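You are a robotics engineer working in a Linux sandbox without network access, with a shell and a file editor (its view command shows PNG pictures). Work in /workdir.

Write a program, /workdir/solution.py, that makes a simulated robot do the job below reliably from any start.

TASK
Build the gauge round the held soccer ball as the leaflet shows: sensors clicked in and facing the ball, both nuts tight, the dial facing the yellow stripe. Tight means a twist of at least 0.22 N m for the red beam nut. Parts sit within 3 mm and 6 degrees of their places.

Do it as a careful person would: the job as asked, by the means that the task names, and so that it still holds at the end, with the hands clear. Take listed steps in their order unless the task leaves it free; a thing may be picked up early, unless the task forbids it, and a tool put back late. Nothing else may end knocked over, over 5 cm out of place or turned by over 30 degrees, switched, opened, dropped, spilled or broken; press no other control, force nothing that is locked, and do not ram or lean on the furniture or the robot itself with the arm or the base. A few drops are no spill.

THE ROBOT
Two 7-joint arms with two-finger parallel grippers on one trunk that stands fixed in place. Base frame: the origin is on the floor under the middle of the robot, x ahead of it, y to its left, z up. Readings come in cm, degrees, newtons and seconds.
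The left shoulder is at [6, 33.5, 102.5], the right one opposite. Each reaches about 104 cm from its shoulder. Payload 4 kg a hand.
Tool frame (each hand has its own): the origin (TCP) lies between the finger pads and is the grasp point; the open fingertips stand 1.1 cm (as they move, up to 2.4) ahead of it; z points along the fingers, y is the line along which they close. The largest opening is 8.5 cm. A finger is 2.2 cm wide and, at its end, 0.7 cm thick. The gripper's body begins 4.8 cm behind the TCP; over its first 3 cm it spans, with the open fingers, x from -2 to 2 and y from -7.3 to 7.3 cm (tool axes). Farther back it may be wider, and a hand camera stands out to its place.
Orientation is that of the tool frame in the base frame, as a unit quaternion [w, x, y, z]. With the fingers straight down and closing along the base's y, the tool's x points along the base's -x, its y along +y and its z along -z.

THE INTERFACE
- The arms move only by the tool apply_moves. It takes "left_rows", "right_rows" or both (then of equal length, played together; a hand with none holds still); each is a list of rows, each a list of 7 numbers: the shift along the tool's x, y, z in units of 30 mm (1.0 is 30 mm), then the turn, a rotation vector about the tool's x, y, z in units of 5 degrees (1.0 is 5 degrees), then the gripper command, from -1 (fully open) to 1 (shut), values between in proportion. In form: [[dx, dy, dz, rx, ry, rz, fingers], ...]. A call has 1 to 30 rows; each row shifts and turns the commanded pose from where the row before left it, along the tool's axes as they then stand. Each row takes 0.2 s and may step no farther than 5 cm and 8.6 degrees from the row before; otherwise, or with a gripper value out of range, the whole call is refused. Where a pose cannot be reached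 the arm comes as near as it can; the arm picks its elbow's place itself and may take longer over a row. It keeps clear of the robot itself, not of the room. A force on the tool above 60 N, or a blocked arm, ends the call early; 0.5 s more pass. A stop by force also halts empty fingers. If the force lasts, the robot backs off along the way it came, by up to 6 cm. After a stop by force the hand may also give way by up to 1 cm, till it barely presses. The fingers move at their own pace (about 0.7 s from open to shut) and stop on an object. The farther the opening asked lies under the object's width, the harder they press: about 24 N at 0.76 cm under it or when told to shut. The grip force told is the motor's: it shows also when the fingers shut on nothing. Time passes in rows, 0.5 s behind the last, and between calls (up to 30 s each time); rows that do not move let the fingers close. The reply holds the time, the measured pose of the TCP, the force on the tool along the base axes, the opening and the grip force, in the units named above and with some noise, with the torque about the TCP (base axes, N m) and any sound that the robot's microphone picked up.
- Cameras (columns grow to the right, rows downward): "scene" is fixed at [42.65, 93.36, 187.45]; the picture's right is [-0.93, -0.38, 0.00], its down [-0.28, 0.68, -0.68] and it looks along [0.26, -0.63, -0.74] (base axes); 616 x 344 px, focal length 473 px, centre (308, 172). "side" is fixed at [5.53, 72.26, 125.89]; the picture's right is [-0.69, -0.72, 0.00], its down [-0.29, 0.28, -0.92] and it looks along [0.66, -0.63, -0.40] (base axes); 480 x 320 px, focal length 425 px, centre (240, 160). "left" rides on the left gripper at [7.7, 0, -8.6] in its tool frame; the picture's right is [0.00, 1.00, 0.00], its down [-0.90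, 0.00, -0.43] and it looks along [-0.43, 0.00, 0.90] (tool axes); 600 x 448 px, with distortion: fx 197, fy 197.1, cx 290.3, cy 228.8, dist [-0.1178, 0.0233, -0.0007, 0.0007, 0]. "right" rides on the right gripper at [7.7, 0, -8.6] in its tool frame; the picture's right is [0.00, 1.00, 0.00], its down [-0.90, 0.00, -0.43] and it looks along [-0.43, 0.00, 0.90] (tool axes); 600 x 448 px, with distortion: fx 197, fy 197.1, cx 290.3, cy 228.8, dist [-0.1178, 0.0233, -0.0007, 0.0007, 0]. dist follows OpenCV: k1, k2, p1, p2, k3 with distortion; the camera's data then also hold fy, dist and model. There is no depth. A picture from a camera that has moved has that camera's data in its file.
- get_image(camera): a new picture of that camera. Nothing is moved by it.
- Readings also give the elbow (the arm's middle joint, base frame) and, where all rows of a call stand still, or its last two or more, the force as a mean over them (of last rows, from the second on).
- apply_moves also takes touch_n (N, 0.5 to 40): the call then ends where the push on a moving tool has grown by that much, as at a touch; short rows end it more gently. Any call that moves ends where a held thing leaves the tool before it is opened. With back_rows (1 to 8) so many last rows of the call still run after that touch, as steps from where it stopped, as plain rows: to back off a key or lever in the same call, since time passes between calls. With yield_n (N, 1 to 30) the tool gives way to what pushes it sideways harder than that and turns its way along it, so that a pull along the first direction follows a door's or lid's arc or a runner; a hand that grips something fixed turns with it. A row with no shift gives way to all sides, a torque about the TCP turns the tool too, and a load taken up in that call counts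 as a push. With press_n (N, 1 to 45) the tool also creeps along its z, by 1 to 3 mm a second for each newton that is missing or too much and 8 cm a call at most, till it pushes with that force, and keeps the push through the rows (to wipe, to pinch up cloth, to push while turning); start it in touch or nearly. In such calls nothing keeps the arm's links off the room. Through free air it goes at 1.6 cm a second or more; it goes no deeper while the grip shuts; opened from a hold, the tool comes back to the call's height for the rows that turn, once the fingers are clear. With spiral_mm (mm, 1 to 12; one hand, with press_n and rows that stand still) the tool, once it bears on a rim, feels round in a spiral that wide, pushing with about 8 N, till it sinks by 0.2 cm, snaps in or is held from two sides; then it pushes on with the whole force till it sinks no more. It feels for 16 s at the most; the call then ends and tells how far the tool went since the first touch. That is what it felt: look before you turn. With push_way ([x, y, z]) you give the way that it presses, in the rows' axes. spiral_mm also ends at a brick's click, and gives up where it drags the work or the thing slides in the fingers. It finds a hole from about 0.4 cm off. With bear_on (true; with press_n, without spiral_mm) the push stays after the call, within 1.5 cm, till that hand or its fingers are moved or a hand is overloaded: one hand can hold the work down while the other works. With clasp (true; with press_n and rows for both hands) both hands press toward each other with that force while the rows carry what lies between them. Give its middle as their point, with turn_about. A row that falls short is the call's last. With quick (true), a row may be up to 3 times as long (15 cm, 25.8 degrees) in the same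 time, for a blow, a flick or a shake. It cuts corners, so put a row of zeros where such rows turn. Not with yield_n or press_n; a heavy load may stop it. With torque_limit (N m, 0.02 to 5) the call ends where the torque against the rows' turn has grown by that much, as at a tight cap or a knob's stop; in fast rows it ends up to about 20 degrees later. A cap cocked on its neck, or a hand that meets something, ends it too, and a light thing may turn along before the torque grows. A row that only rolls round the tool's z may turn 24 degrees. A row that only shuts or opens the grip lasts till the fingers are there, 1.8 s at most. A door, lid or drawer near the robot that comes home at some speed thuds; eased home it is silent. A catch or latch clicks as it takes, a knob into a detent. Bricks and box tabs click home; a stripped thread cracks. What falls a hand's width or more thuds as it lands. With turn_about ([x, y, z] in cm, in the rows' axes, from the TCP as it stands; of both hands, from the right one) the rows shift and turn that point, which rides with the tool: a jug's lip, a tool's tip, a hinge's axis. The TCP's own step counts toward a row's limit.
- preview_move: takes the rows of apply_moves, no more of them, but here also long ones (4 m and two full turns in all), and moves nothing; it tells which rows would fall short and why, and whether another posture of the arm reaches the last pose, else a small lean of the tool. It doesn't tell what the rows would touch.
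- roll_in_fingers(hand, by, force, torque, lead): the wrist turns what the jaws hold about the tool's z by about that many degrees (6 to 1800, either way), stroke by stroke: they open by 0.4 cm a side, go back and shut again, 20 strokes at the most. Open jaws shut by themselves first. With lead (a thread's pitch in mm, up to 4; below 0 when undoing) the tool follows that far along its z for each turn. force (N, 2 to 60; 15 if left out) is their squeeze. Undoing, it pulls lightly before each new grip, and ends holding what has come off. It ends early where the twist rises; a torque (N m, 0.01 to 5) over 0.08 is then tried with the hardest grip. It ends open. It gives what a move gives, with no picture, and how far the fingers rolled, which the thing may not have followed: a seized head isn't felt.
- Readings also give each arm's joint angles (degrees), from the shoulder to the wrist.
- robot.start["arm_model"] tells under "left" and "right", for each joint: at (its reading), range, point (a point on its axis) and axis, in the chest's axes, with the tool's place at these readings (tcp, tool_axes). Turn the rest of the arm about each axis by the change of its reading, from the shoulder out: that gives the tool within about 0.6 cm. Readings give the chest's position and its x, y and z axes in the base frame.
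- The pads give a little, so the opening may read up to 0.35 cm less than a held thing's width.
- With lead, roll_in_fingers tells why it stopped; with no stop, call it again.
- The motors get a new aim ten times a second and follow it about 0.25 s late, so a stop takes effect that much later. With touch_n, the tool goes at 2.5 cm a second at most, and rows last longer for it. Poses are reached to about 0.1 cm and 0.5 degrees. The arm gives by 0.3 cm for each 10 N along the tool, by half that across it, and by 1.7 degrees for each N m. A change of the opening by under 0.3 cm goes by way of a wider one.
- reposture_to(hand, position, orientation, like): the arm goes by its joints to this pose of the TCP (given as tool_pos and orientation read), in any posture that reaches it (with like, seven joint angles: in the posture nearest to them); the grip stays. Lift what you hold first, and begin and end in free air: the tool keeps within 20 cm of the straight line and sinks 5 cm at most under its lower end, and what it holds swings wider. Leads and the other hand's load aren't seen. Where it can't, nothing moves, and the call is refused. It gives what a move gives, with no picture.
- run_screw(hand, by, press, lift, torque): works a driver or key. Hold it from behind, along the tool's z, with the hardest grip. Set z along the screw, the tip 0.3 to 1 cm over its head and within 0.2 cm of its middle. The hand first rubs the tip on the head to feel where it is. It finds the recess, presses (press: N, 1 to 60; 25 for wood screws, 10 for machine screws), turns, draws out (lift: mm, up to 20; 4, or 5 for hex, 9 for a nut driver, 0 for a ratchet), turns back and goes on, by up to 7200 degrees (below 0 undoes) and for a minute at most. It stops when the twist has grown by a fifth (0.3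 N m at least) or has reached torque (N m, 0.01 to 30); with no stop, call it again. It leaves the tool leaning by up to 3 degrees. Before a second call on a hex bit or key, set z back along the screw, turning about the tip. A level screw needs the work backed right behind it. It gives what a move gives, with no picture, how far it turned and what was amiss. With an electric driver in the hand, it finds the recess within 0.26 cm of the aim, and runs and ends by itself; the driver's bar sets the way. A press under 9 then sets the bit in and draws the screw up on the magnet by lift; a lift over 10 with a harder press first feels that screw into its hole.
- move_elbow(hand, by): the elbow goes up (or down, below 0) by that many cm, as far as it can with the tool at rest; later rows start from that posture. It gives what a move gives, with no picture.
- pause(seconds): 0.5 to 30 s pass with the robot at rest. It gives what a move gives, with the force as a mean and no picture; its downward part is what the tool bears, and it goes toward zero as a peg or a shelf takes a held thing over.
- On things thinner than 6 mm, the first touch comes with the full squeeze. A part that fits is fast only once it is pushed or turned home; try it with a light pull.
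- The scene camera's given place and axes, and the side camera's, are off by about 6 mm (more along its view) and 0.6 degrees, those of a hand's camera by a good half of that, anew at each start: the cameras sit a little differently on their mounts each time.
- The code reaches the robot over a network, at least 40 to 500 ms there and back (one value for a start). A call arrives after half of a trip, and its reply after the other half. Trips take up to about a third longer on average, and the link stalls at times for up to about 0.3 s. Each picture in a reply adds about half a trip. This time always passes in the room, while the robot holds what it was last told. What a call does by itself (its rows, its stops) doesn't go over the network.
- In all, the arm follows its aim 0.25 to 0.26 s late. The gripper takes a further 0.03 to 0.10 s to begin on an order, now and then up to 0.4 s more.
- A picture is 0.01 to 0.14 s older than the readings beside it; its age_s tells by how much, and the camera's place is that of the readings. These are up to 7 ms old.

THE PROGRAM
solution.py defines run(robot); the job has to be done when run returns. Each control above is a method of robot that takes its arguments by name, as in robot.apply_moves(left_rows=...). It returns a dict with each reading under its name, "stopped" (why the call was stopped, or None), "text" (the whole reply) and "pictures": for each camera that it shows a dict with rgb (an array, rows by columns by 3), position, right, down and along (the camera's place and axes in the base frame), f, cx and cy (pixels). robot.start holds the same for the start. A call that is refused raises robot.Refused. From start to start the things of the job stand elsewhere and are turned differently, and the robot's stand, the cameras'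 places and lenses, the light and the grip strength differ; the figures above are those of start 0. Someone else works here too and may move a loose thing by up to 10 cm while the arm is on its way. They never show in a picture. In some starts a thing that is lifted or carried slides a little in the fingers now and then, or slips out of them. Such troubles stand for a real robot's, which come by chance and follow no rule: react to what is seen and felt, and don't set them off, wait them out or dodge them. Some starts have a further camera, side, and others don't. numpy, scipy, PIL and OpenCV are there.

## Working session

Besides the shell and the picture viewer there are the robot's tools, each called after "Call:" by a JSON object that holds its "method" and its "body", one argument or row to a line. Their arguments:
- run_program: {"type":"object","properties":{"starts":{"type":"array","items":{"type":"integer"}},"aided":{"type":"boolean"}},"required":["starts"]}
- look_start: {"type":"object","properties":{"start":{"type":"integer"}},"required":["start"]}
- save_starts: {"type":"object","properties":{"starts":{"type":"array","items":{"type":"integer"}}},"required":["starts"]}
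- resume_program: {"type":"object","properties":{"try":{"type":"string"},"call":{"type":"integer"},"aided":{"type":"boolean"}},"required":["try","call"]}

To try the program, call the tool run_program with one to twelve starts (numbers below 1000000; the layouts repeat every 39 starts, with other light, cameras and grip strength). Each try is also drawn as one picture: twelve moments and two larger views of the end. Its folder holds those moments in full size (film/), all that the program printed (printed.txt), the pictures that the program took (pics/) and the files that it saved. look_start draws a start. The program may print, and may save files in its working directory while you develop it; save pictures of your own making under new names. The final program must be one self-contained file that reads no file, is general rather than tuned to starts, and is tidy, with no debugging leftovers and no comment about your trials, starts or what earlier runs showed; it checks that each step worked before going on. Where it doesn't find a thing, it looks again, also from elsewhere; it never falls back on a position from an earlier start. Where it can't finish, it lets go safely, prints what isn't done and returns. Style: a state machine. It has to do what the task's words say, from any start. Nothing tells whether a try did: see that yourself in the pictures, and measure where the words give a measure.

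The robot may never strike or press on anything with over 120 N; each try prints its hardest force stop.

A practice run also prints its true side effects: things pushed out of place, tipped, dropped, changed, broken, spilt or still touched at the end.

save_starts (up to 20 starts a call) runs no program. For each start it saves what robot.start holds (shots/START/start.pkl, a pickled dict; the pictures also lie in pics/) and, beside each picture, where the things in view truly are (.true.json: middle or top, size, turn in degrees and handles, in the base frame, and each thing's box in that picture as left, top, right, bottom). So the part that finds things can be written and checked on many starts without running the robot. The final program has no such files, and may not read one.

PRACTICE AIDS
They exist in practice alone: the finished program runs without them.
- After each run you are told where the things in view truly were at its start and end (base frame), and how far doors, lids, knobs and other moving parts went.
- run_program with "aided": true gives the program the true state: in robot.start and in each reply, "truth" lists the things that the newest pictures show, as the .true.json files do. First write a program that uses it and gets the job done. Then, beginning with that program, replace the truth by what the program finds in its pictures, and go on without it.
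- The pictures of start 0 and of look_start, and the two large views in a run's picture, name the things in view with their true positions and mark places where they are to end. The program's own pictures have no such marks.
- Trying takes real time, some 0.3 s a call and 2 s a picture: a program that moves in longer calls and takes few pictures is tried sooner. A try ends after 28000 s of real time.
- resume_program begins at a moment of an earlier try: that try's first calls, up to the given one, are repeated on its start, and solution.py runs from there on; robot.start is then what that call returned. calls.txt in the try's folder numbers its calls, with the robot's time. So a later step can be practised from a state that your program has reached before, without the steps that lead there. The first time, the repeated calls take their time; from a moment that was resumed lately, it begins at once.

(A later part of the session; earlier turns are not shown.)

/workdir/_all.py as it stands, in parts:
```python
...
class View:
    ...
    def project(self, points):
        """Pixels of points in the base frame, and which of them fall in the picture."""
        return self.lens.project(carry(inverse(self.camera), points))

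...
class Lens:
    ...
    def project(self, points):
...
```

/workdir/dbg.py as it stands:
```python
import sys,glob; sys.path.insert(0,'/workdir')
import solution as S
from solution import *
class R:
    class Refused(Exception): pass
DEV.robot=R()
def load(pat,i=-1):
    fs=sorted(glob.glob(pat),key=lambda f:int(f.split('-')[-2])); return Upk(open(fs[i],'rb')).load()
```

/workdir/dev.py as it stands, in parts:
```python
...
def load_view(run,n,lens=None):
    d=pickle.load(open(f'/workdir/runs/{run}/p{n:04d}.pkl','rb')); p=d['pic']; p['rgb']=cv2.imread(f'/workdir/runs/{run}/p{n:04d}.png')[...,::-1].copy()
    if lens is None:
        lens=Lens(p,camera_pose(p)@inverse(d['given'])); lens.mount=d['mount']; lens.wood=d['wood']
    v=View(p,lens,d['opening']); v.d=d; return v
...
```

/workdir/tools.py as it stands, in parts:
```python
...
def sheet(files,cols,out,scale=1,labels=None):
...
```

```bash
cd /workdir && export OPENBLAS_NUM_THREADS=1 && cat >> dbg.py <<'E'
R.start=pickle.load(open('/workdir/shots/0/start.pkl','rb'))
E
python3 t2.py
```

```text
runs/021_start17/st_107-224.9-42-recover.pkl p[ 77.9 -41.   83.2] yaw57 pitch60 camup now [ 23.  39.  17. 131.  -2. -48. -12.] 
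   want [[-22.0, 70.0, 16.0, 57.0, -81.0, 77.0, 123.0], [-15.0, 72.0, 32.0, 58.0, -94.0, 85.0, 124.0], [-28.0, 69.0, -0.0, 57.0, -68.0, 69.0, 121.0]] elbow [[43.0, -48.0, 117.0], [44.0, -44.0, 115.0], [40.0, -52.0, 117.0]]
  gate [ 54. -30. 111.] 11 [0.   0.   0.   0.12] [inf inf inf inf] [0, 0, 0, 0]
  gate [ 62. -15. 111.] 12 [0.   0.   0.   0.04] [inf inf inf inf] [1, 1, 1, 1]
  gate [ 62.   0. 122.] 17 [0.   0.   0.   0.06] [inf inf inf inf] [0, 0, 0, 0]
  gate [ 54.  15. 111.] 19 [0.13 0.13 0.19 0.06] [inf inf inf inf] [0, 0, 0, 0]
runs/021_start17/st_108-233.2-47-recover.pkl p[ 79.2 -39.1  85.5] yaw57 pitch70 camup now [ 23.  39.  17. 131.  -2. -48. -12.] 
   want [[-22.0, 72.0, 16.0, 56.0, 90.0, -82.0, -54.0], [-16.0, 74.0, 31.0, 57.0, 78.0, -90.0, -54.0], [-28.0, 72.0, 0.0, 56.0, 103.0, -74.0, -54.0]] elbow [[43.0, -48.0, 115.0], [45.0, -45.0, 113.0], [41.0, -52.0, 115.0]]
  gate [ 62. -30. 122.] 11 [0.   0.02 0.  ] [inf inf inf] [0, 0, 0]
  gate [ 62.   0. 111.] 15 [0. 0. 0.] [inf inf inf] [0, 0, 0]
  gate [ 54. -15. 122.] 14 [0.   0.01 0.  ] [inf inf inf] [0, 0, 0]
  gate [ 54. -30. 100.] 9 [0.   0.03 0.  ] [inf inf inf] [0, 0, 0]
runs/021_start18/st_93-213.1-30-recover.pkl p[ 76.2 -50.3  87.2] yaw31 pitch60 camup now [-74. -10. -42. 112. -24.  56.  41.] 
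   want [[-8.0, 66.0, 51.0, 82.0, 66.0, -84.0, -58.0], [-8.0, 66.0, 51.0, 82.0, -114.0, 84.0, 122.0], [-2.0, 74.0, 67.0, 82.0, 55.0, -95.0, -64.0]] elbow [[44.0, -39.0, 119.0], [44.0, -39.0, 119.0], [46.0, -35.0, 114.0]]
  gate [ 62. -30. 122.] 12 [0.   0.   0.06 0.06 0.   0.  ] [inf inf inf inf inf inf] [2, 1, 2, 1, 1, 1]
  gate [ 62.   0. 111.] 17 [0.04 0.04 0.06 0.06 0.27 0.27] [inf inf inf inf inf inf] [1, 1, 2, 2, 1, 1]
  gate [ 54. -15. 122.] 15 [0.5  0.5  0.05 0.05 0.   0.  ] [inf inf inf inf inf inf] [1, 1, 2, 1, 1, 1]
  gate [ 54.  15. 111.] 21 [0.5  0.5  0.06 0.07 1.   0.29] [inf inf inf inf inf inf] [1, 1, 0, 2, 1, 1]
runs/021_start18/st_94-220.6-35-recover.pkl p[ 75.1 -51.   88.3] yaw31 pitch50 camup now [-74. -10. -42. 112. -24.  56.  41.] 
   want [[-6.0, 61.0, 53.0, 79.0, -102.0, 79.0, 114.0], [-6.0, 61.0, 53.0, 79.0, 78.0, -79.0, -66.0], [-1.0, 69.0, 69.0, 79.0, 67.0, -91.0, -70.0]] elbow [[43.0, -38.0, 122.0], [43.0, -38.0, 122.0], [46.0, -34.0, 117.0]]
  gate [ 62. -30. 122.] 12 [0.   0.   0.   0.   0.   0.   0.75 0.75 0.  ] [inf inf inf inf inf inf inf inf inf] [1, 2, 2, 1, 1, 1, 2, 2, 1]
  gate [ 62. -15. 111.] 12 [0.   0.   0.   0.   0.   0.   0.4  0.4  0.01] [inf inf inf inf inf inf inf inf inf] [1, 1, 2, 1, 1, 1, 2, 1, 1]
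  gate [ 46. -30. 122.] 13 [ inf  inf 0.47 0.47 0.   0.    inf  inf 0.  ] [inf inf inf inf inf] [2, 1, 1, 1, 1]
  gate [ 62.   0. 122.] 18 [0.   0.   0.   0.   0.   0.84 0.33 0.34 0.02] [inf inf inf inf inf inf inf inf inf] [1, 1, 2, 1, 1, 1, 2, 1, 1]
runs/021_start18/st_129-332.2-66-recover.pkl p[ 81.6 -30.8  89.3] yaw-14 pitch10 camup now [  5.  38.  -8. 131. -15. -50.   8.] 
   want [[5.0, 68.0, 16.0, 19.0, -12.0, 84.0, -15.0], [3.0, 69.0, -0.0, 18.0, 3.0, 84.0, -17.0], [1.0, 69.0, -16.0, 18.0, 18.0, 84.0, -20.0]] elbow [[45.0, -30.0, 118.0], [45.0, -32.0, 118.0], [45.0, -33.0, 118.0]]
  gate [ 62. -45. 100.] no rows
  gate [ 54. -30. 100.] no rows
  gate [ 54. -15. 111.] no rows
  gate [ 46. -45. 100.] no rows
runs/021_start18/st_141-397.1-83-recover.pkl p[ 81.7 -30.8  89.3] yaw-14 pitch10 camup now [ -4.  53.  32.  60. -68.  63.  83.] 
   want [[3.0, 69.0, -0.0, 18.0, 3.0, 84.0, -18.0], [1.0, 69.0, -16.0, 18.0, 18.0, 84.0, -21.0]] elbow [[45.0, -32.0, 118.0], [45.0, -33.0, 118.0]]
  gate [ 62. -45. 100.] no rows
  gate [ 54. -30. 100.] no rows
  gate [ 54. -15. 111.] no rows
  gate [ 46. -45. 100.] no rows
runs/021_start18/st_142-421.0-92-recover.pkl p[ 81.7 -30.8  89.3] yaw-14 pitch10 camup now [ -4.  53.  32.  60. -68.  63.  83.] 
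   want [[3.0, 69.0, -0.0, 18.0, 3.0, 84.0, -18.0], [1.0, 69.0, -16.0, 18.0, 18.0, 84.0, -21.0]] elbow [[45.0, -32.0, 118.0], [45.0, -33.0, 118.0]]
  gate [ 62. -45. 100.] no rows
  gate [ 54. -30. 100.] no rows
  gate [ 54. -15. 111.] no rows
  gate [ 46. -45. 100.] no rows
runs/021_start19/st_197-417.9-92-recover.pkl p[ 67.3 -37.8  85.4] yaw-75 pitch0 camup now [-17.  67.  10.  36. -65. 103. 112.] 
   want [[-5.0, 51.0, -0.0, 63.0, 0.0, 66.0, -88.0], [-13.0, 53.0, -19.0, 62.0, 16.0, 68.0, -97.0], [4.0, 52.0, 19.0, 63.0, -16.0, 68.0, -78.0]] elbow [[39.0, -36.0, 129.0], [38.0, -41.0, 128.0], [39.0, -31.0, 128.0]]
  gate [ 62. -45. 100.] 5 [0.   0.   0.   0.   0.   0.02 0.   0.   0.04 0.04 0.   0.   0.32 0.04] [0.   0.   0.   0.   0.   0.02 0.   0.   0.06 0.04 0.32 0.33 0.32 0.07] [0, 0, 0, 0, 0, 0, 0, 0, 0, 0, 0, 0, 0, 0]
  gate [ 46. -45. 100.] 8 [0.   0.   0.   0.   0.   0.2  0.   0.02 0.33 0.   0.   0.   0.06 0.  ] [0.   0.   0.   0.   0.   0.2  0.   0.02 0.33 0.   0.75 0.76 0.06 0.07] [0, 0, 0, 0, 0, 0, 0, 0, 0, 0, 0, 0, 0, 0]
  gate [ 54. -30. 111.] 8 [0.   0.   0.   0.01 0.01 0.17 0.05 0.06 0.24 0.26 0.05 0.05  inf 0.26] [0.   0.   0.   0.01 0.01 0.17 0.05 0.06 0.24 0.26 0.32 0.33 0.26] [0, 0, 0, 0, 0, 0, 0, 0, 0, 0, 0, 0, 0]
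  gate [ 46. -15. 100.] 10 [0.   0.   0.   0.   0.   0.17 0.   0.   0.26 0.   0.   0.   0.26 0.  ] [0.   0.   0.   0.   0.   0.17 0.   0.   0.26 0.   0.23 0.24 0.26 0.06] [0, 0, 0, 0, 0, 0, 0, 0, 0, 0, 0, 0, 0, 0]
runs/021_start20/st_129-328.9-62-recover.pkl p[100.6 -32.   84.9] yaw1 pitch50 camdown now [   5.   54.   44.   51.  136.  -67. -150.] 
   want [[-10.0, 83.0, -63.0, 29.0, -97.0, -36.0, -27.0], [-11.0, 87.0, -80.0, 29.0, -80.0, -41.0, -27.0]] elbow [[47.0, -41.0, 108.0], [47.0, -42.0, 105.0]]
  gate [ 62. -15. 111.] 18 [0.13 0.13] [inf inf] [0, 0]
  gate [ 62. -45. 111.] 14 [0.13 0.13] [ inf 2.83] [2, 0]
  gate [ 62. -30. 122.] 17 [0.13 0.13] [inf inf] [1, 0]
  gate [ 54.   0. 111.] 22 [0.13 0.13] [inf inf] [0, 0]
runs/021_start20/st_130-352.9-71-recover.pkl p[100.6 -32.   84.9] yaw1 pitch50 camup now [   5.   54.   44.   51.  136.  -67. -150.] 
   want [[-10.0, 83.0, -63.0, 29.0, 83.0, 36.0, -26.0], [-11.0, 87.0, -80.0, 29.0, 100.0, 41.0, -27.0]] elbow [[47.0, -41.0, 108.0], [47.0, -42.0, 105.0]]
  gate [ 62. -15. 111.] 17 [0.13 0.13] [inf inf] [2, 2]
  gate [ 62. -30. 122.] 16 [0.13 0.13] [inf inf] [1, 1]
  gate [ 62. -45. 111.] 14 [0.13 0.13] [ inf 2.84] [1, 0]
  gate [ 54.   0. 111.] 20 [0.13 0.13] [inf inf] [1, 2]
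runs/021_start20/st_131-376.4-80-recover.pkl p[100.6 -32.   84.9] yaw1 pitch50 camup now [   5.   54.   44.   51.  136.  -67. -150.] 
   want [[-11.0, 87.0, -80.0, 29.0, 100.0, 41.0, -27.0], [-10.0, 83.0, -63.0, 29.0, 83.0, 36.0, -26.0]] elbow [[47.0, -42.0, 105.0], [47.0, -41.0, 108.0]]
  gate [ 62. -15. 111.] 17 [0.13 0.13] [inf inf] [2, 2]
  gate [ 62. -30. 122.] 16 [0.13 0.13] [inf inf] [1, 1]
  gate [ 62. -45. 111.] 14 [0.13 0.13] [2.84  inf] [0, 1]
  gate [ 54.   0. 111.] 20 [0.13 0.13] [inf inf] [2, 1]
runs/021_start21/st_129-295.2-54-recover.pkl p[ 68.1 -42.   83.9] yaw85 pitch50 camup now [ 42.  50. -15.  90. -80. -50.  52.] 
   want [[-24.0, 71.0, 16.0, 44.0, -58.0, 96.0, 127.0], [-24.0, 71.0, 16.0, 44.0, 122.0, -96.0, -53.0], [-29.0, 70.0, 0.0, 44.0, 135.0, -91.0, -57.0]] elbow [[42.0, -49.0, 116.0], [42.0, -49.0, 116.0], [41.0, -52.0, 117.0]]
  gate [ 54. -30. 100.] 7 [0.03 0.03 0.   0.   0.16 0.16] [inf inf inf inf inf inf] [0, 0, 0, 0, 0, 0]
  gate [ 54. -15. 111.] 12 [0.03 0.03 0.   0.   0.16 0.16] [inf inf inf inf inf inf] [0, 0, 0, 0, 0, 0]
  gate [ 38. -30. 111.] 12 [0.05 0.05 0.01 0.01 0.16 0.16] [inf inf inf inf inf inf] [0, 0, 0, 0, 0, 0]
  gate [ 54. -30. 122.] 12 [0.59 0.6  0.33 0.32  inf  inf] [inf inf inf inf] [0, 0, 0, 0]
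runs/021_start24/st_170-378.4-72-recover.pkl p[ 49.9 -21.4  79.5] yaw-30 pitch70 camup now [  2.  39. -10.  88.   8.  53. -45.] 
   want [[87.0, 75.0, 43.0, 128.0, -83.0, -28.0, -19.0], [77.0, 69.0, 30.0, 127.0, -83.0, -42.0, -16.0]] elbow [[9.0, 8.0, 113.0], [15.0, 5.0, 117.0]]
  gate [ 54.   0. 111.] 11 [0.09 0.09] [inf inf] [0, 0]
  gate [ 54. -15. 122.] 13 [0.09 0.09] [inf inf] [0, 0]
  gate [ 62. -30. 122.] 14 [0.09 0.09] [inf inf] [0, 0]
  gate [ 38.   0. 100.] 10 [0.09 0.09] [inf inf] [0, 0]
runs/021_start24/st_171-386.7-77-recover.pkl p[ 49.6 -21.2  78.4] yaw-30 pitch80 camup now [  2.  39. -10.  88.   8.  53. -45.] 
   want [[69.0, 75.0, 13.0, 122.0, -88.0, -67.0, -17.0], [79.0, 78.0, 26.0, 122.0, -92.0, -52.0, -17.0]] elbow [[21.0, 5.0, 113.0], [14.0, 7.0, 111.0]]
  gate [ 54.   0. 111.] 11 [0.01 0.01] [inf inf] [0, 0]
  gate [ 54. -15. 122.] 13 [0.01 0.01] [inf inf] [0, 0]
  gate [ 62. -30. 122.] 15 [0.01 0.01] [inf inf] [0, 0]
  gate [ 38.   0. 111.] 12 [0.04 0.01] [inf inf] [0, 0]
```

```bash
cd /workdir && sed -n 75,232p src/a_geometry.py; sed -n 60,246p src/c_vision.py
```

```text
def moved_to(pose, place):
    return shift(*(place - pose[:3, 3])) @ pose


def lean(pose):
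    """How far a pose's z axis is from upright."""
    return math.degrees(math.acos(np.clip(pose[2, 2], -1, 1)))


def aim(yaw, pitch, camera_up=True):
    """Tool axes: fingers down, swung up by pitch toward the heading yaw, closing level."""
    return turn(z=yaw) @ turn(y=-pitch) @ turn(x=180) @ turn(z=0 if camera_up else 180)


def spins(step):
    return [turn(z=angle) for angle in range(0, 360, step)]


def ramp(value, low, high):
    return np.clip((value - low) / (high - low), 0, 1)


def unit(v):
    return v / np.maximum(np.linalg.norm(v, axis=-1, keepdims=True), 1e-9)


# --------------------------------------------------------------------------- shapes

def rectangle(x0, x1, y0, y1):
    return np.array([[x0, y0], [x1, y0], [x1, y1], [x0, y1]], float)


def square(half, x=0.0, y=0.0):
    return rectangle(x - half, x + half, y - half, y + half)


def circle(radius, x=0.0, y=0.0, sides=28):
    angle = np.arange(sides) * 2 * math.pi / sides
    radius = radius * 1.5 / (0.5 + math.cos(math.pi / sides))
    return np.c_[x + radius * np.cos(angle), y + radius * np.sin(angle)]


class Shape:
    """A body made of prisms: edge samples for the cameras and boxes for keeping clear."""

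    OUTLINE, CREASE, ROUND = 0, 1, 2

    def __init__(self, spacing=0.3):
        self.spacing = spacing
        self.points = self.tangents = self.normals_a = self.normals_b = np.zeros((0, 3))
        self.kinds = np.zeros(0, int)
        self.boxes = []
        self.telltales = np.zeros((0, 4))

    def edge(self, start, end, normal_a, normal_b, kind, frame):
        start, end = np.asarray(start, float), np.asarray(end, float)
        count = max(1, round(np.linalg.norm(end - start) / self.spacing))
        points = start + np.outer((np.arange(count) + 0.5) / count, end - start)
        self.points = np.r_[self.points, carry(frame, points)]
        for name, way in (("tangents", unit(end - start)), ("normals_a", normal_a), ("normals_b", normal_b)):
            setattr(self, name, np.r_[getattr(self, name), np.tile(frame[:3, :3] @ way, (count, 1))])
        self.kinds = np.r_[self.kinds, np.full(count, kind)]

    def prism(self, corners, bottom, top, frame=np.eye(4)):
        following = np.roll(corners, -1, axis=0)
        along = unit(following - corners)
        normals = np.c_[along[:, 1], -along[:, 0], np.zeros(len(corners))]
        upright = self.ROUND if len(corners) > 8 else self.CREASE
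        for i, (a, b) in enumerate(zip(corners, following)):
            self.edge([*a, top], [*b, top], normals[i], UP, self.CREASE, frame)
            self.edge([*a, bottom], [*b, bottom], normals[i], -UP, self.CREASE, frame)
            self.edge([*a, bottom], [*a, top], normals[i], normals[i - 1], upright, frame)
        return self.bulk(corners, bottom, top, frame)

    def bulk(self, corners, bottom, top, frame=np.eye(4)):
        """A box or cylinder that hides and blocks, with no edges to look for."""
        low, high = np.r_[corners.min(0), bottom], np.r_[corners.max(0), top]
        self.boxes.append((frame @ shift(*(low + high) / 2), (high - low) / 2, len(corners) > 8))
        return self

    def tell(self, inside, outside):
        """Points that must show the body's colour and points that must not; they tell its ends."""
        self.telltales = np.r_[np.c_[inside, np.ones(len(inside))], np.c_[outside, -np.ones(len(outside))]]
        return self

    def drop(self, unwanted):
        for name in ("points", "tangents", "normals_a", "normals_b", "kinds"):
            setattr(self, name, getattr(self, name)[~unwanted])
        return self

    def balls(self):
        """The body as balls (x, y, z, radius)."""
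        balls = []
        for frame, half, _ in self.boxes:
            counts = np.ceil(half / 0.8).astype(int)
            cells = itertools.product(*[(np.arange(n) * 2 + 1 - n) / n * h for n, h in zip(counts, half)])
            balls += [[*carry(frame, np.array(cell)), 1.15 * (half / counts).min()] for cell in cells]
        return np.array(balls)

    def outline(self, corners, height, facing=1, frame=np.eye(4)):
        """A hole's rim or a mark on a flat face."""
        for a, b in zip(corners, np.roll(corners, -1, axis=0)):
            self.edge([*a, height], [*b, height], facing * UP, facing * UP, self.OUTLINE, frame)
        return self


class Solids:
    """Boxes and cylinders in one frame."""

    def __init__(self, boxes):
        self.middles = np.array([pose[:3, 3] for pose, _, _ in boxes]).reshape(-1, 3)
        self.axes = np.array([pose[:3, :3] for pose, _, _ in boxes]).reshape(-1, 3, 3)
        self.halves = np.array([half for _, half, _ in boxes]).reshape(-1, 3)
        self.rounds = np.array([is_round for _, _, is_round in boxes], bool)

    def local(self, points):
        return (points[None] - self.middles[:, None]) @ self.axes

    def distances(self, points):
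        """For each solid and point, how far the point lies outside it."""
        out = np.abs(self.local(points))
        rim = np.hypot(out[self.rounds, :, 0], out[self.rounds, :, 1])
        out[self.rounds, :, 0], out[self.rounds, :, 1] = rim, 0
        out -= self.halves[:, None]
        inside = np.minimum(np.maximum(np.maximum(out[..., 0], out[..., 1]), out[..., 2]), 0)
        np.maximum(out, 0, out=out)
        return np.sqrt(np.einsum("ijk,ijk->ij", out, out)) + inside

    def hide(self, points, eye, grow):
        """Which points have one of the solids between them and the eye."""
        start = self.local(points)
        way = self.local(eye[None]) - start + 1e-9
        half = np.maximum(self.halves[:, None] + grow, 1e-3)
        one, other = (-half - start) / way, (half - start) / way
        enter, leave = np.minimum(one, other).max(-1), np.maximum(one, other).min(-1)
        if self.rounds.any():
            p, d, radius = start[self.rounds, :, :2], way[self.rounds, :, :2], half[self.rounds, :, 0]
            a, b = (d * d).sum(-1), (p * d).sum(-1)
            root = np.sqrt(np.maximum(b * b - a * ((p * p).sum(-1) - radius ** 2), 0))
            enter[self.rounds] = np.maximum(enter[self.rounds], (-b - root) / a)
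            leave[self.rounds] = np.minimum(leave[self.rounds], (-b + root) / a)
        return (np.maximum(enter, 0) < np.minimum(leave, 1)).any(0)


def placed(pose, boxes):
    return [(pose @ frame, half, is_round) for frame, half, is_round in boxes]


def bar(start, end, thickness, width):
    """A box between two points of the tool's y-z plane, width wide along the tool's x."""
    (y0, z0), (y1, z1) = start, end
    frame = shift(0, (y0 + y1) / 2, (z0 + z1) / 2) @ turn(x=math.degrees(math.atan2(y0 - y1, z1 - z0)))
    return frame, np.array([width, thickness, math.hypot(y1 - y0, z1 - z0)]) / 2, False


def box(x0, x1, y0, y1, z0, z1, is_round=False):
    low, high = np.array([x0, y0, z0], float), np.array([x1, y1, z1], float)
    return shift(*(low + high) / 2), (high - low) / 2, is_round
        """1 where a pixel shows neither the gripper nor one of the boxes nor the ball."""
        hidden = self.lens.gripper_mask(round(self.opening, 1)).copy()
        rays, eye = self.lens.grid @ self.camera[:3, :3].T, self.camera[:3, 3]
        for solid in boxes:
            way = solid[0][:3, 3] - eye
            near = rays @ way > math.sqrt(max(way @ way - solid[1] @ solid[1], 0))
            hidden[near] |= Solids([solid]).hide(eye + 200 * rays[near], eye, 0.0)
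        if ball is not None:
            hidden |= rays @ (ball - eye) > math.sqrt(max((ball - eye) @ (ball - eye) - BALL_RADIUS ** 2, 0))
        hidden = hidden.reshape(-1, len(range(1, self.lens.size[0], GRID))).astype(np.uint8)
        hidden = cv2.dilate(cv2.resize(hidden, None, fx=GRID, fy=GRID, interpolation=cv2.INTER_NEAREST), np.ones((3, 3)))
        shown = np.zeros(self.smooth.shape[:2], np.float32)
        height, width = np.minimum(shown.shape, hidden.shape) - 3
        shown[3:height, 3:width] = 1 - hidden[3:height, 3:width]
        return shown

    def tints(self):
        """Per pixel: log brightness, redness and yellowness."""
        logs = np.log(cv2.GaussianBlur(self.smooth, (0, 0), 0.67) + 6)
        return np.dstack([logs.mean(2), logs[..., 0] - logs[..., 1], logs[..., 1] - logs[..., 2]])

    def likeness(self, colour):
        """Per pixel, from 0 to 1, how well it matches a colour, judged against the bench's wood."""
        if colour not in self.maps:
            light, red, yellow = np.moveaxis(self.tints() - self.lens.wood, 2, 0)
            self.maps[colour] = COLOURS[colour](light, red, yellow).astype(np.float32)
        return self.maps[colour]


COLOURS = {
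    "blue": lambda light, red, yellow: ramp(-red - yellow, 0.75, 1.15),
    "orange": lambda light, red, yellow: ramp(red, 0.15, 0.33) * ramp(yellow - 0.3 * red, -0.2, -0.02),
    "red": lambda light, red, yellow: ramp(red, 0.12, 0.3) * ramp(0.3 * red - yellow, 0.15, 0.35),
    "yellow": lambda light, red, yellow: ramp(yellow - red, 0.12, 0.32) * ramp(-red, -0.3, -0.15),
    "grey": lambda light, red, yellow: ramp(-red - yellow, 0.2, 0.45) * ramp(red + yellow, -1.2, -0.9),
    "black": lambda light, red, yellow: ramp(-light, 0.5, 1.0),
    "pale": lambda light, red, yellow: ramp(light, -0.7, -0.3) * ramp(-red - yellow, 0.05, 0.25),
    "black or white": lambda light, red, yellow: ramp(-light, 0.5, 1.0) + ramp(light, 0.25, 0.4) * ramp(-red - yellow, 0.2, 0.4),
}


class Lens:
    """A hand camera: its optics, its place on the gripper and the colour that it gives wood."""

    def __init__(self, picture, tool):
        self.given = inverse(tool) @ camera_pose(picture)
        self.mount = self.given
        self.focal = np.array([picture["f"], picture.get("fy", picture["f"])], float)
        self.centre = np.array([picture["cx"], picture["cy"]], float)
        self.distortion = np.array(picture.get("dist", np.zeros(5)), float)
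        self.size = np.array(np.shape(picture["rgb"])[1::-1])
        self.wood = None
        columns, rows = np.meshgrid(*(np.arange(1, size, GRID) for size in self.size))
        self.grid = self.rays(np.c_[columns.ravel(), rows.ravel()])

    @functools.lru_cache(32)
    def gripper_mask(self, opening):
        """Which rays of the grid meet the camera's own gripper."""
        eye = self.mount[:3, 3]
        return Solids(gripper_boxes(opening)).hide(eye + 200 * self.grid @ self.mount[:3, :3].T, eye, 0.15)

    def rays(self, pixels):
        matrix = np.array([[self.focal[0], 0, self.centre[0]], [0, self.focal[1], self.centre[1]], [0, 0, 1]])
        flat = cv2.undistortPointsIter(pixels[:, None].astype(float), matrix, self.distortion, None, None,
                                       (cv2.TERM_CRITERIA_COUNT, 25, 0))[:, 0]
        return unit(np.c_[flat, np.ones(len(flat))])

    def project(self, points):
        k1, k2, p1, p2, k3 = self.distortion
        depth = np.maximum(points[..., 2], 0.1)
        x, y = points[..., 0] / depth, points[..., 1] / depth
        r2 = np.minimum(x * x + y * y, 9)
        gain = 1 + r2 * (k1 + r2 * (k2 + r2 * k3))
        pixels = np.stack([x * gain + 2 * p1 * x * y + p2 * (r2 + 2 * x * x),
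                           y * gain + 2 * p2 * x * y + p1 * (r2 + 2 * y * y)], -1) * self.focal + self.centre
        u, v = pixels[..., 0], pixels[..., 1]
        return pixels, (depth > 1) & (u > 5) & (v > 5) & (u < self.size[0] - 6) & (v < self.size[1] - 6)


# --------------------------------------------------------------------------- fitting edges

def visible_edges(shape, eye):
    """Which edge samples show from the eye, given in the shape's own axes."""
    toward = unit(eye - shape.points)
    a, b = (shape.normals_a * toward).sum(1), (shape.normals_b * toward).sum(1)
    silhouette = a * b < 0
    crease = (shape.kinds != Shape.ROUND) & (np.minimum(a, b) > 0.2)
    shown = np.flatnonzero(silhouette | crease)
    own = Solids(shape.boxes)
    touching = (own.distances(shape.points[shown]) < 0.03).sum(0)
    return shown[~own.hide(shape.points[shown], eye, -0.04) & ((touching < 2) | silhouette[shown])]


def nearest_edges(image, pixels, normals, reach):
    """Along each normal, the offset to the most telling edge within reach, and its contrast."""
    offsets = np.arange(-reach - 1.5, reach + 1.6, 0.5)
    line = pixels[:, None] + offsets[None, :, None] * normals[:, None]
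    side = (normals[:, ::-1] * [-1.2, 1.2])[:, None]
    profile = sum(read_pixels(image, line + k * side) for k in (-1, 0, 1)) / 3
    slope = np.linalg.norm(profile[:, 4:] - profile[:, :-4], axis=2)
    left, middle, right = slope[:, :-2], slope[:, 1:-1], slope[:, 2:]
    places = offsets[3:-3]
    merit = np.sqrt(middle) * ((middle >= left) & (middle > right)) * np.exp(-0.5 * (places / (0.8 * reach)) ** 2)
    best = merit.argmax(1)
    rows = np.arange(len(best))
    left, middle, right = left[rows, best], middle[rows, best], right[rows, best]
    fine = 0.25 * (left - right) / np.minimum(left - 2 * middle + right, -1e-6)
    return places[best] + np.clip(fine, -0.25, 0.25), middle * (merit[rows, best] > 0)


class Sighting:
    """One shape in one view. place(values) gives the shape's pose, mount(values) the camera's."""

    def __init__(self, view, shape, place, blockers=None, ball=None, mount=None):
        self.view, self.shape, self.place = view, shape, place
        self.blockers, self.ball = blockers, ball
        self.mount = mount or (lambda values: view.lens.mount)

    def pixels(self, values, points):
        to_camera = inverse(self.view.tool @ self.mount(values)) @ self.place(values)
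        return self.view.lens.project(carry(to_camera, points))[0]

    def pick(self, values):
        pose = self.place(values)
        shown = visible_edges(self.shape, carry(inverse(pose), self.view.camera[:3, 3]))
        return shown[self.view.in_plain_sight(carry(pose, self.shape.points[shown]), self.blockers, self.ball)]

    def measure(self, values, reach):
        shown = self.pick(values)
        self.points = self.shape.points[shown]
        self.found = self.normals = np.zeros((0, 2))
        self.weights = np.zeros(0)
        if len(shown):
            pixels = self.pixels(values, self.points)
            along = unit(self.pixels(values, self.points + 0.05 * self.shape.tangents[shown]) - pixels)
            self.normals = along[:, ::-1] * [-1, 1]
            offsets, contrast = nearest_edges(self.view.smooth, pixels, self.normals, reach)
            self.found = pixels + offsets[:, None] * self.normals
            self.weights = ramp(contrast, 4, 22)

    def misses(self, values):
        return ((self.pixels(values, self.points) - self.found) * self.normals).sum(1)

    def hits(self, values):
        """Which edge samples lie on an edge of the picture."""
        return (np.abs(self.misses(values)) < 1.0) & (self.weights > 0.15)


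class PadSighting(Sighting):
    """The camera's own open fingers in one view."""

    def __init__(self, view, mount):
        super().__init__(view, PADS, lambda values: view.tool, mount=mount)

    def pick(self, values):
        return np.arange(len(PADS.points))


class Fit:
    """Moves values until the sightings' edges lie on the pictures' edges.

    spread tells how far each value may be from zero. Afterwards, count is how many of the edge
    samples in sight lie on an edge, and support is their share.
    """

    def __init__(self, sightings, spread, values=None, reaches=(4, 3, 2, 2)):
        spread = np.asarray(spread, float)
        values = np.zeros(len(spread)) if values is None else np.array(values, float)

        def misses(at):
            return np.concatenate([sighting.misses(at) for sighting in sightings])

        for reach in reaches:
            for sighting in sightings:
                sighting.measure(values, reach)
            contrast = np.concatenate([sighting.weights for sighting in sightings])
            miss = misses(values)
            slopes = np.array([(misses(values + step) - miss) / 0.01 for step in np.eye(len(values)) * 0.01]).T
            step = np.zeros(len(values))
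            for scale in (0.5, 0.35, 0.25, 0.25):
                weights = contrast / (1 + ((miss + slopes @ step) / (scale * reach)) ** 2) ** 2
                normal = slopes.T @ (slopes * weights[:, None]) + np.diag(spread ** -2)
                step = -np.linalg.solve(normal, slopes.T @ (weights * miss) + values / spread ** 2)
            values = values + step
        hits = np.concatenate([sighting.hits(values) for sighting in sightings])
        self.values, self.count, self.samples = values, int(hits.sum()), len(hits)
        self.support = self.count / max(self.samples, 1)
```

```bash
cd /workdir && export OPENBLAS_NUM_THREADS=1 && ls runs/021_start23/p06[0-3]*.png | tr '\n' ' '; cat > t1.py <<'E'
from dev import *
ims=[]
for run,n,c in (('021_start23',621,(98.3,-23,75)),('021_start23',624,(98.3,-23,75)),('021_start23',615,(98.3,-23,75))):
    v=load_view(run,n); p=v.project(np.array([c]))[0][0].astype(int)
    im=cv2.imread(f'runs/{run}/p{n:04d}.png')[...,::-1]
    ims.append(cv2.resize((255*(im[max(p[1]-55,0):p[1]+55,max(p[0]-55,0):p[0]+55]/255)**.7).astype(np.uint8),(440,440),interpolation=cv2.INTER_CUBIC))
sheet(ims,3,'o.png')
E
python3 t1.py
```

```text
runs/021_start23/p0606.png runs/021_start23/p0612.png runs/021_start23/p0615.png runs/021_start23/p0621.png runs/021_start23/p0624.png runs/021_start23/p0627.png runs/021_start23/p0630.png runs/021_start23/p0633.png runs/021_start23/p0636.png runs/021_start23/p0639.png 
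```

View /workdir/o.png

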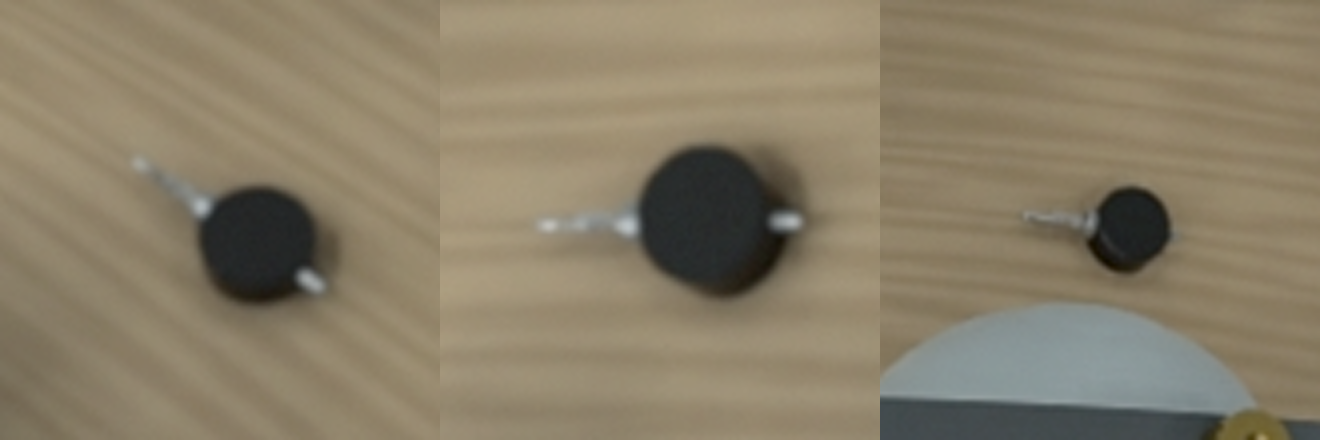

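```bash
cd /workdir && cat ed.py && cp -r src src_bak21 && sed -n 1,58p src/c_vision.py && sed -n 1,74p src/a_geometry.py
```

```text
def sub(f,old,new,count=1):
    f='/workdir/'+f; s=open(f).read(); assert old in s,(f,old); open(f,'w').write(s.replace(old,new,count))
def cut(f,a,b,new):
    f='/workdir/'+f; s=open(f).read(); i=s.index(a); j=len(s) if b is None else s.index(b,i); open(f,'w').write(s[:i]+new+s[j:])


# --------------------------------------------------------------------------- pictures

GRID = 3    # masks are worked out for every third pixel


def camera_pose(picture):
    pose = np.eye(4)
    axes = np.array([picture["right"], picture["down"], picture["along"]], float).T
    pose[:3, :3] = Rotation.from_matrix(axes).as_matrix()
    pose[:3, 3] = picture["position"]
    return pose


def read_pixels(image, pixels):
    """The image's values at pixel places of any array shape (rows, columns, 2)."""
    pixels = pixels.astype(np.float32)
    return cv2.remap(image, pixels[..., 0], pixels[..., 1], cv2.INTER_LINEAR, borderMode=cv2.BORDER_REPLICATE)


class View:
    """A hand camera's picture, with the tool's pose and opening when it was taken."""

    def __init__(self, picture, lens, opening):
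        self.lens, self.opening = lens, opening
        self.tool = camera_pose(picture) @ inverse(lens.given)
        self.smooth = cv2.GaussianBlur(np.asarray(picture["rgb"], np.float32), (0, 0), 0.6)
        self.gripper = Solids(gripper_boxes(opening))
        self.maps = {}

    @property
    def camera(self):
        return self.tool @ self.lens.mount

    def project(self, points):
        """Pixels of points in the base frame, and which of them fall in the picture."""
        return self.lens.project(carry(inverse(self.camera), points))

    def in_plain_sight(self, points, blockers=None, ball=None):
        """Which points are in the picture and behind neither gripper, blockers nor ball."""
        eye = self.camera[:3, 3]
        seen = self.project(points)[1]
        seen &= ~self.gripper.hide(carry(inverse(self.tool), points), self.lens.mount[:3, 3], 0.12)
        if blockers is not None:
            seen &= ~blockers.hide(points, eye, 0.0)
        if ball is not None:
            way = eye - points
            share = np.clip(((ball - points) * way).sum(1) / (way * way).sum(1), 0, 1)
            seen &= np.linalg.norm(points + way * share[:, None] - ball, axis=1) > BALL_RADIUS + 0.2
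        return seen

    def on_level(self, pixels, height):
        """Where the rays through pixels come down to a height."""
        rays = self.lens.rays(pixels) @ self.camera[:3, :3].T
        eye = self.camera[:3, 3]
        return eye + rays * ((height - eye[2]) / np.minimum(rays[:, 2], -1e-3))[:, None]

"""Builds the ball gauge round the held soccer ball, in the order of the leaflet.

Lengths are in cm, forces in N and angles in degrees unless a name says otherwise.
A pose is a 4 x 4 matrix that takes a part's or a tool's own axes to the base frame.
"""
import functools
import itertools
import math

import cv2
import numpy as np
from scipy.spatial.transform import Rotation

cv2.setNumThreads(1)
DICE = np.random.default_rng(1)

# --------------------------------------------------------------------------- poses

UP = np.array([0.0, 0.0, 1.0])


def shift(x=0.0, y=0.0, z=0.0):
    pose = np.eye(4)
    pose[:3, 3] = x, y, z
    return pose


def turn(x=0.0, y=0.0, z=0.0):
    """The pose that turns about the rotation vector (x, y, z)."""
    pose = np.eye(4)
    pose[:3, :3] = cv2.Rodrigues(np.radians([x, y, z], dtype=float))[0]
    return pose


def nudge(six):
    """The pose for three shifts and a rotation vector."""
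    pose = turn(*six[3:])
    pose[:3, 3] = six[:3]
    return pose


def inverse(pose):
    back = np.eye(4)
    back[:3, :3] = pose[:3, :3].T
    back[:3, 3] = -pose[:3, :3].T @ pose[:3, 3]
    return back


def carry(pose, points):
    """Points under one pose, or under each of a stack of poses."""
    moved = points @ np.swapaxes(pose[..., :3, :3], -1, -2)
    return moved + (pose[:3, 3] if pose.ndim == 2 else pose[..., None, :3, 3])


def rotation_vector(pose):
    return np.degrees(Rotation.from_matrix(pose[:3, :3]).as_rotvec())


def apart(a, b):
    """The distance and the angle between two poses."""
    step = inverse(a) @ b
    return np.linalg.norm(step[:3, 3]), np.linalg.norm(rotation_vector(step))


def between(a, b, share):
    pose = a @ turn(*rotation_vector(inverse(a) @ b) * share)
    pose[:3, 3] = a[:3, 3] + (b[:3, 3] - a[:3, 3]) * share
    return pose


def raised(pose, height):
    return shift(z=height) @ pose
```

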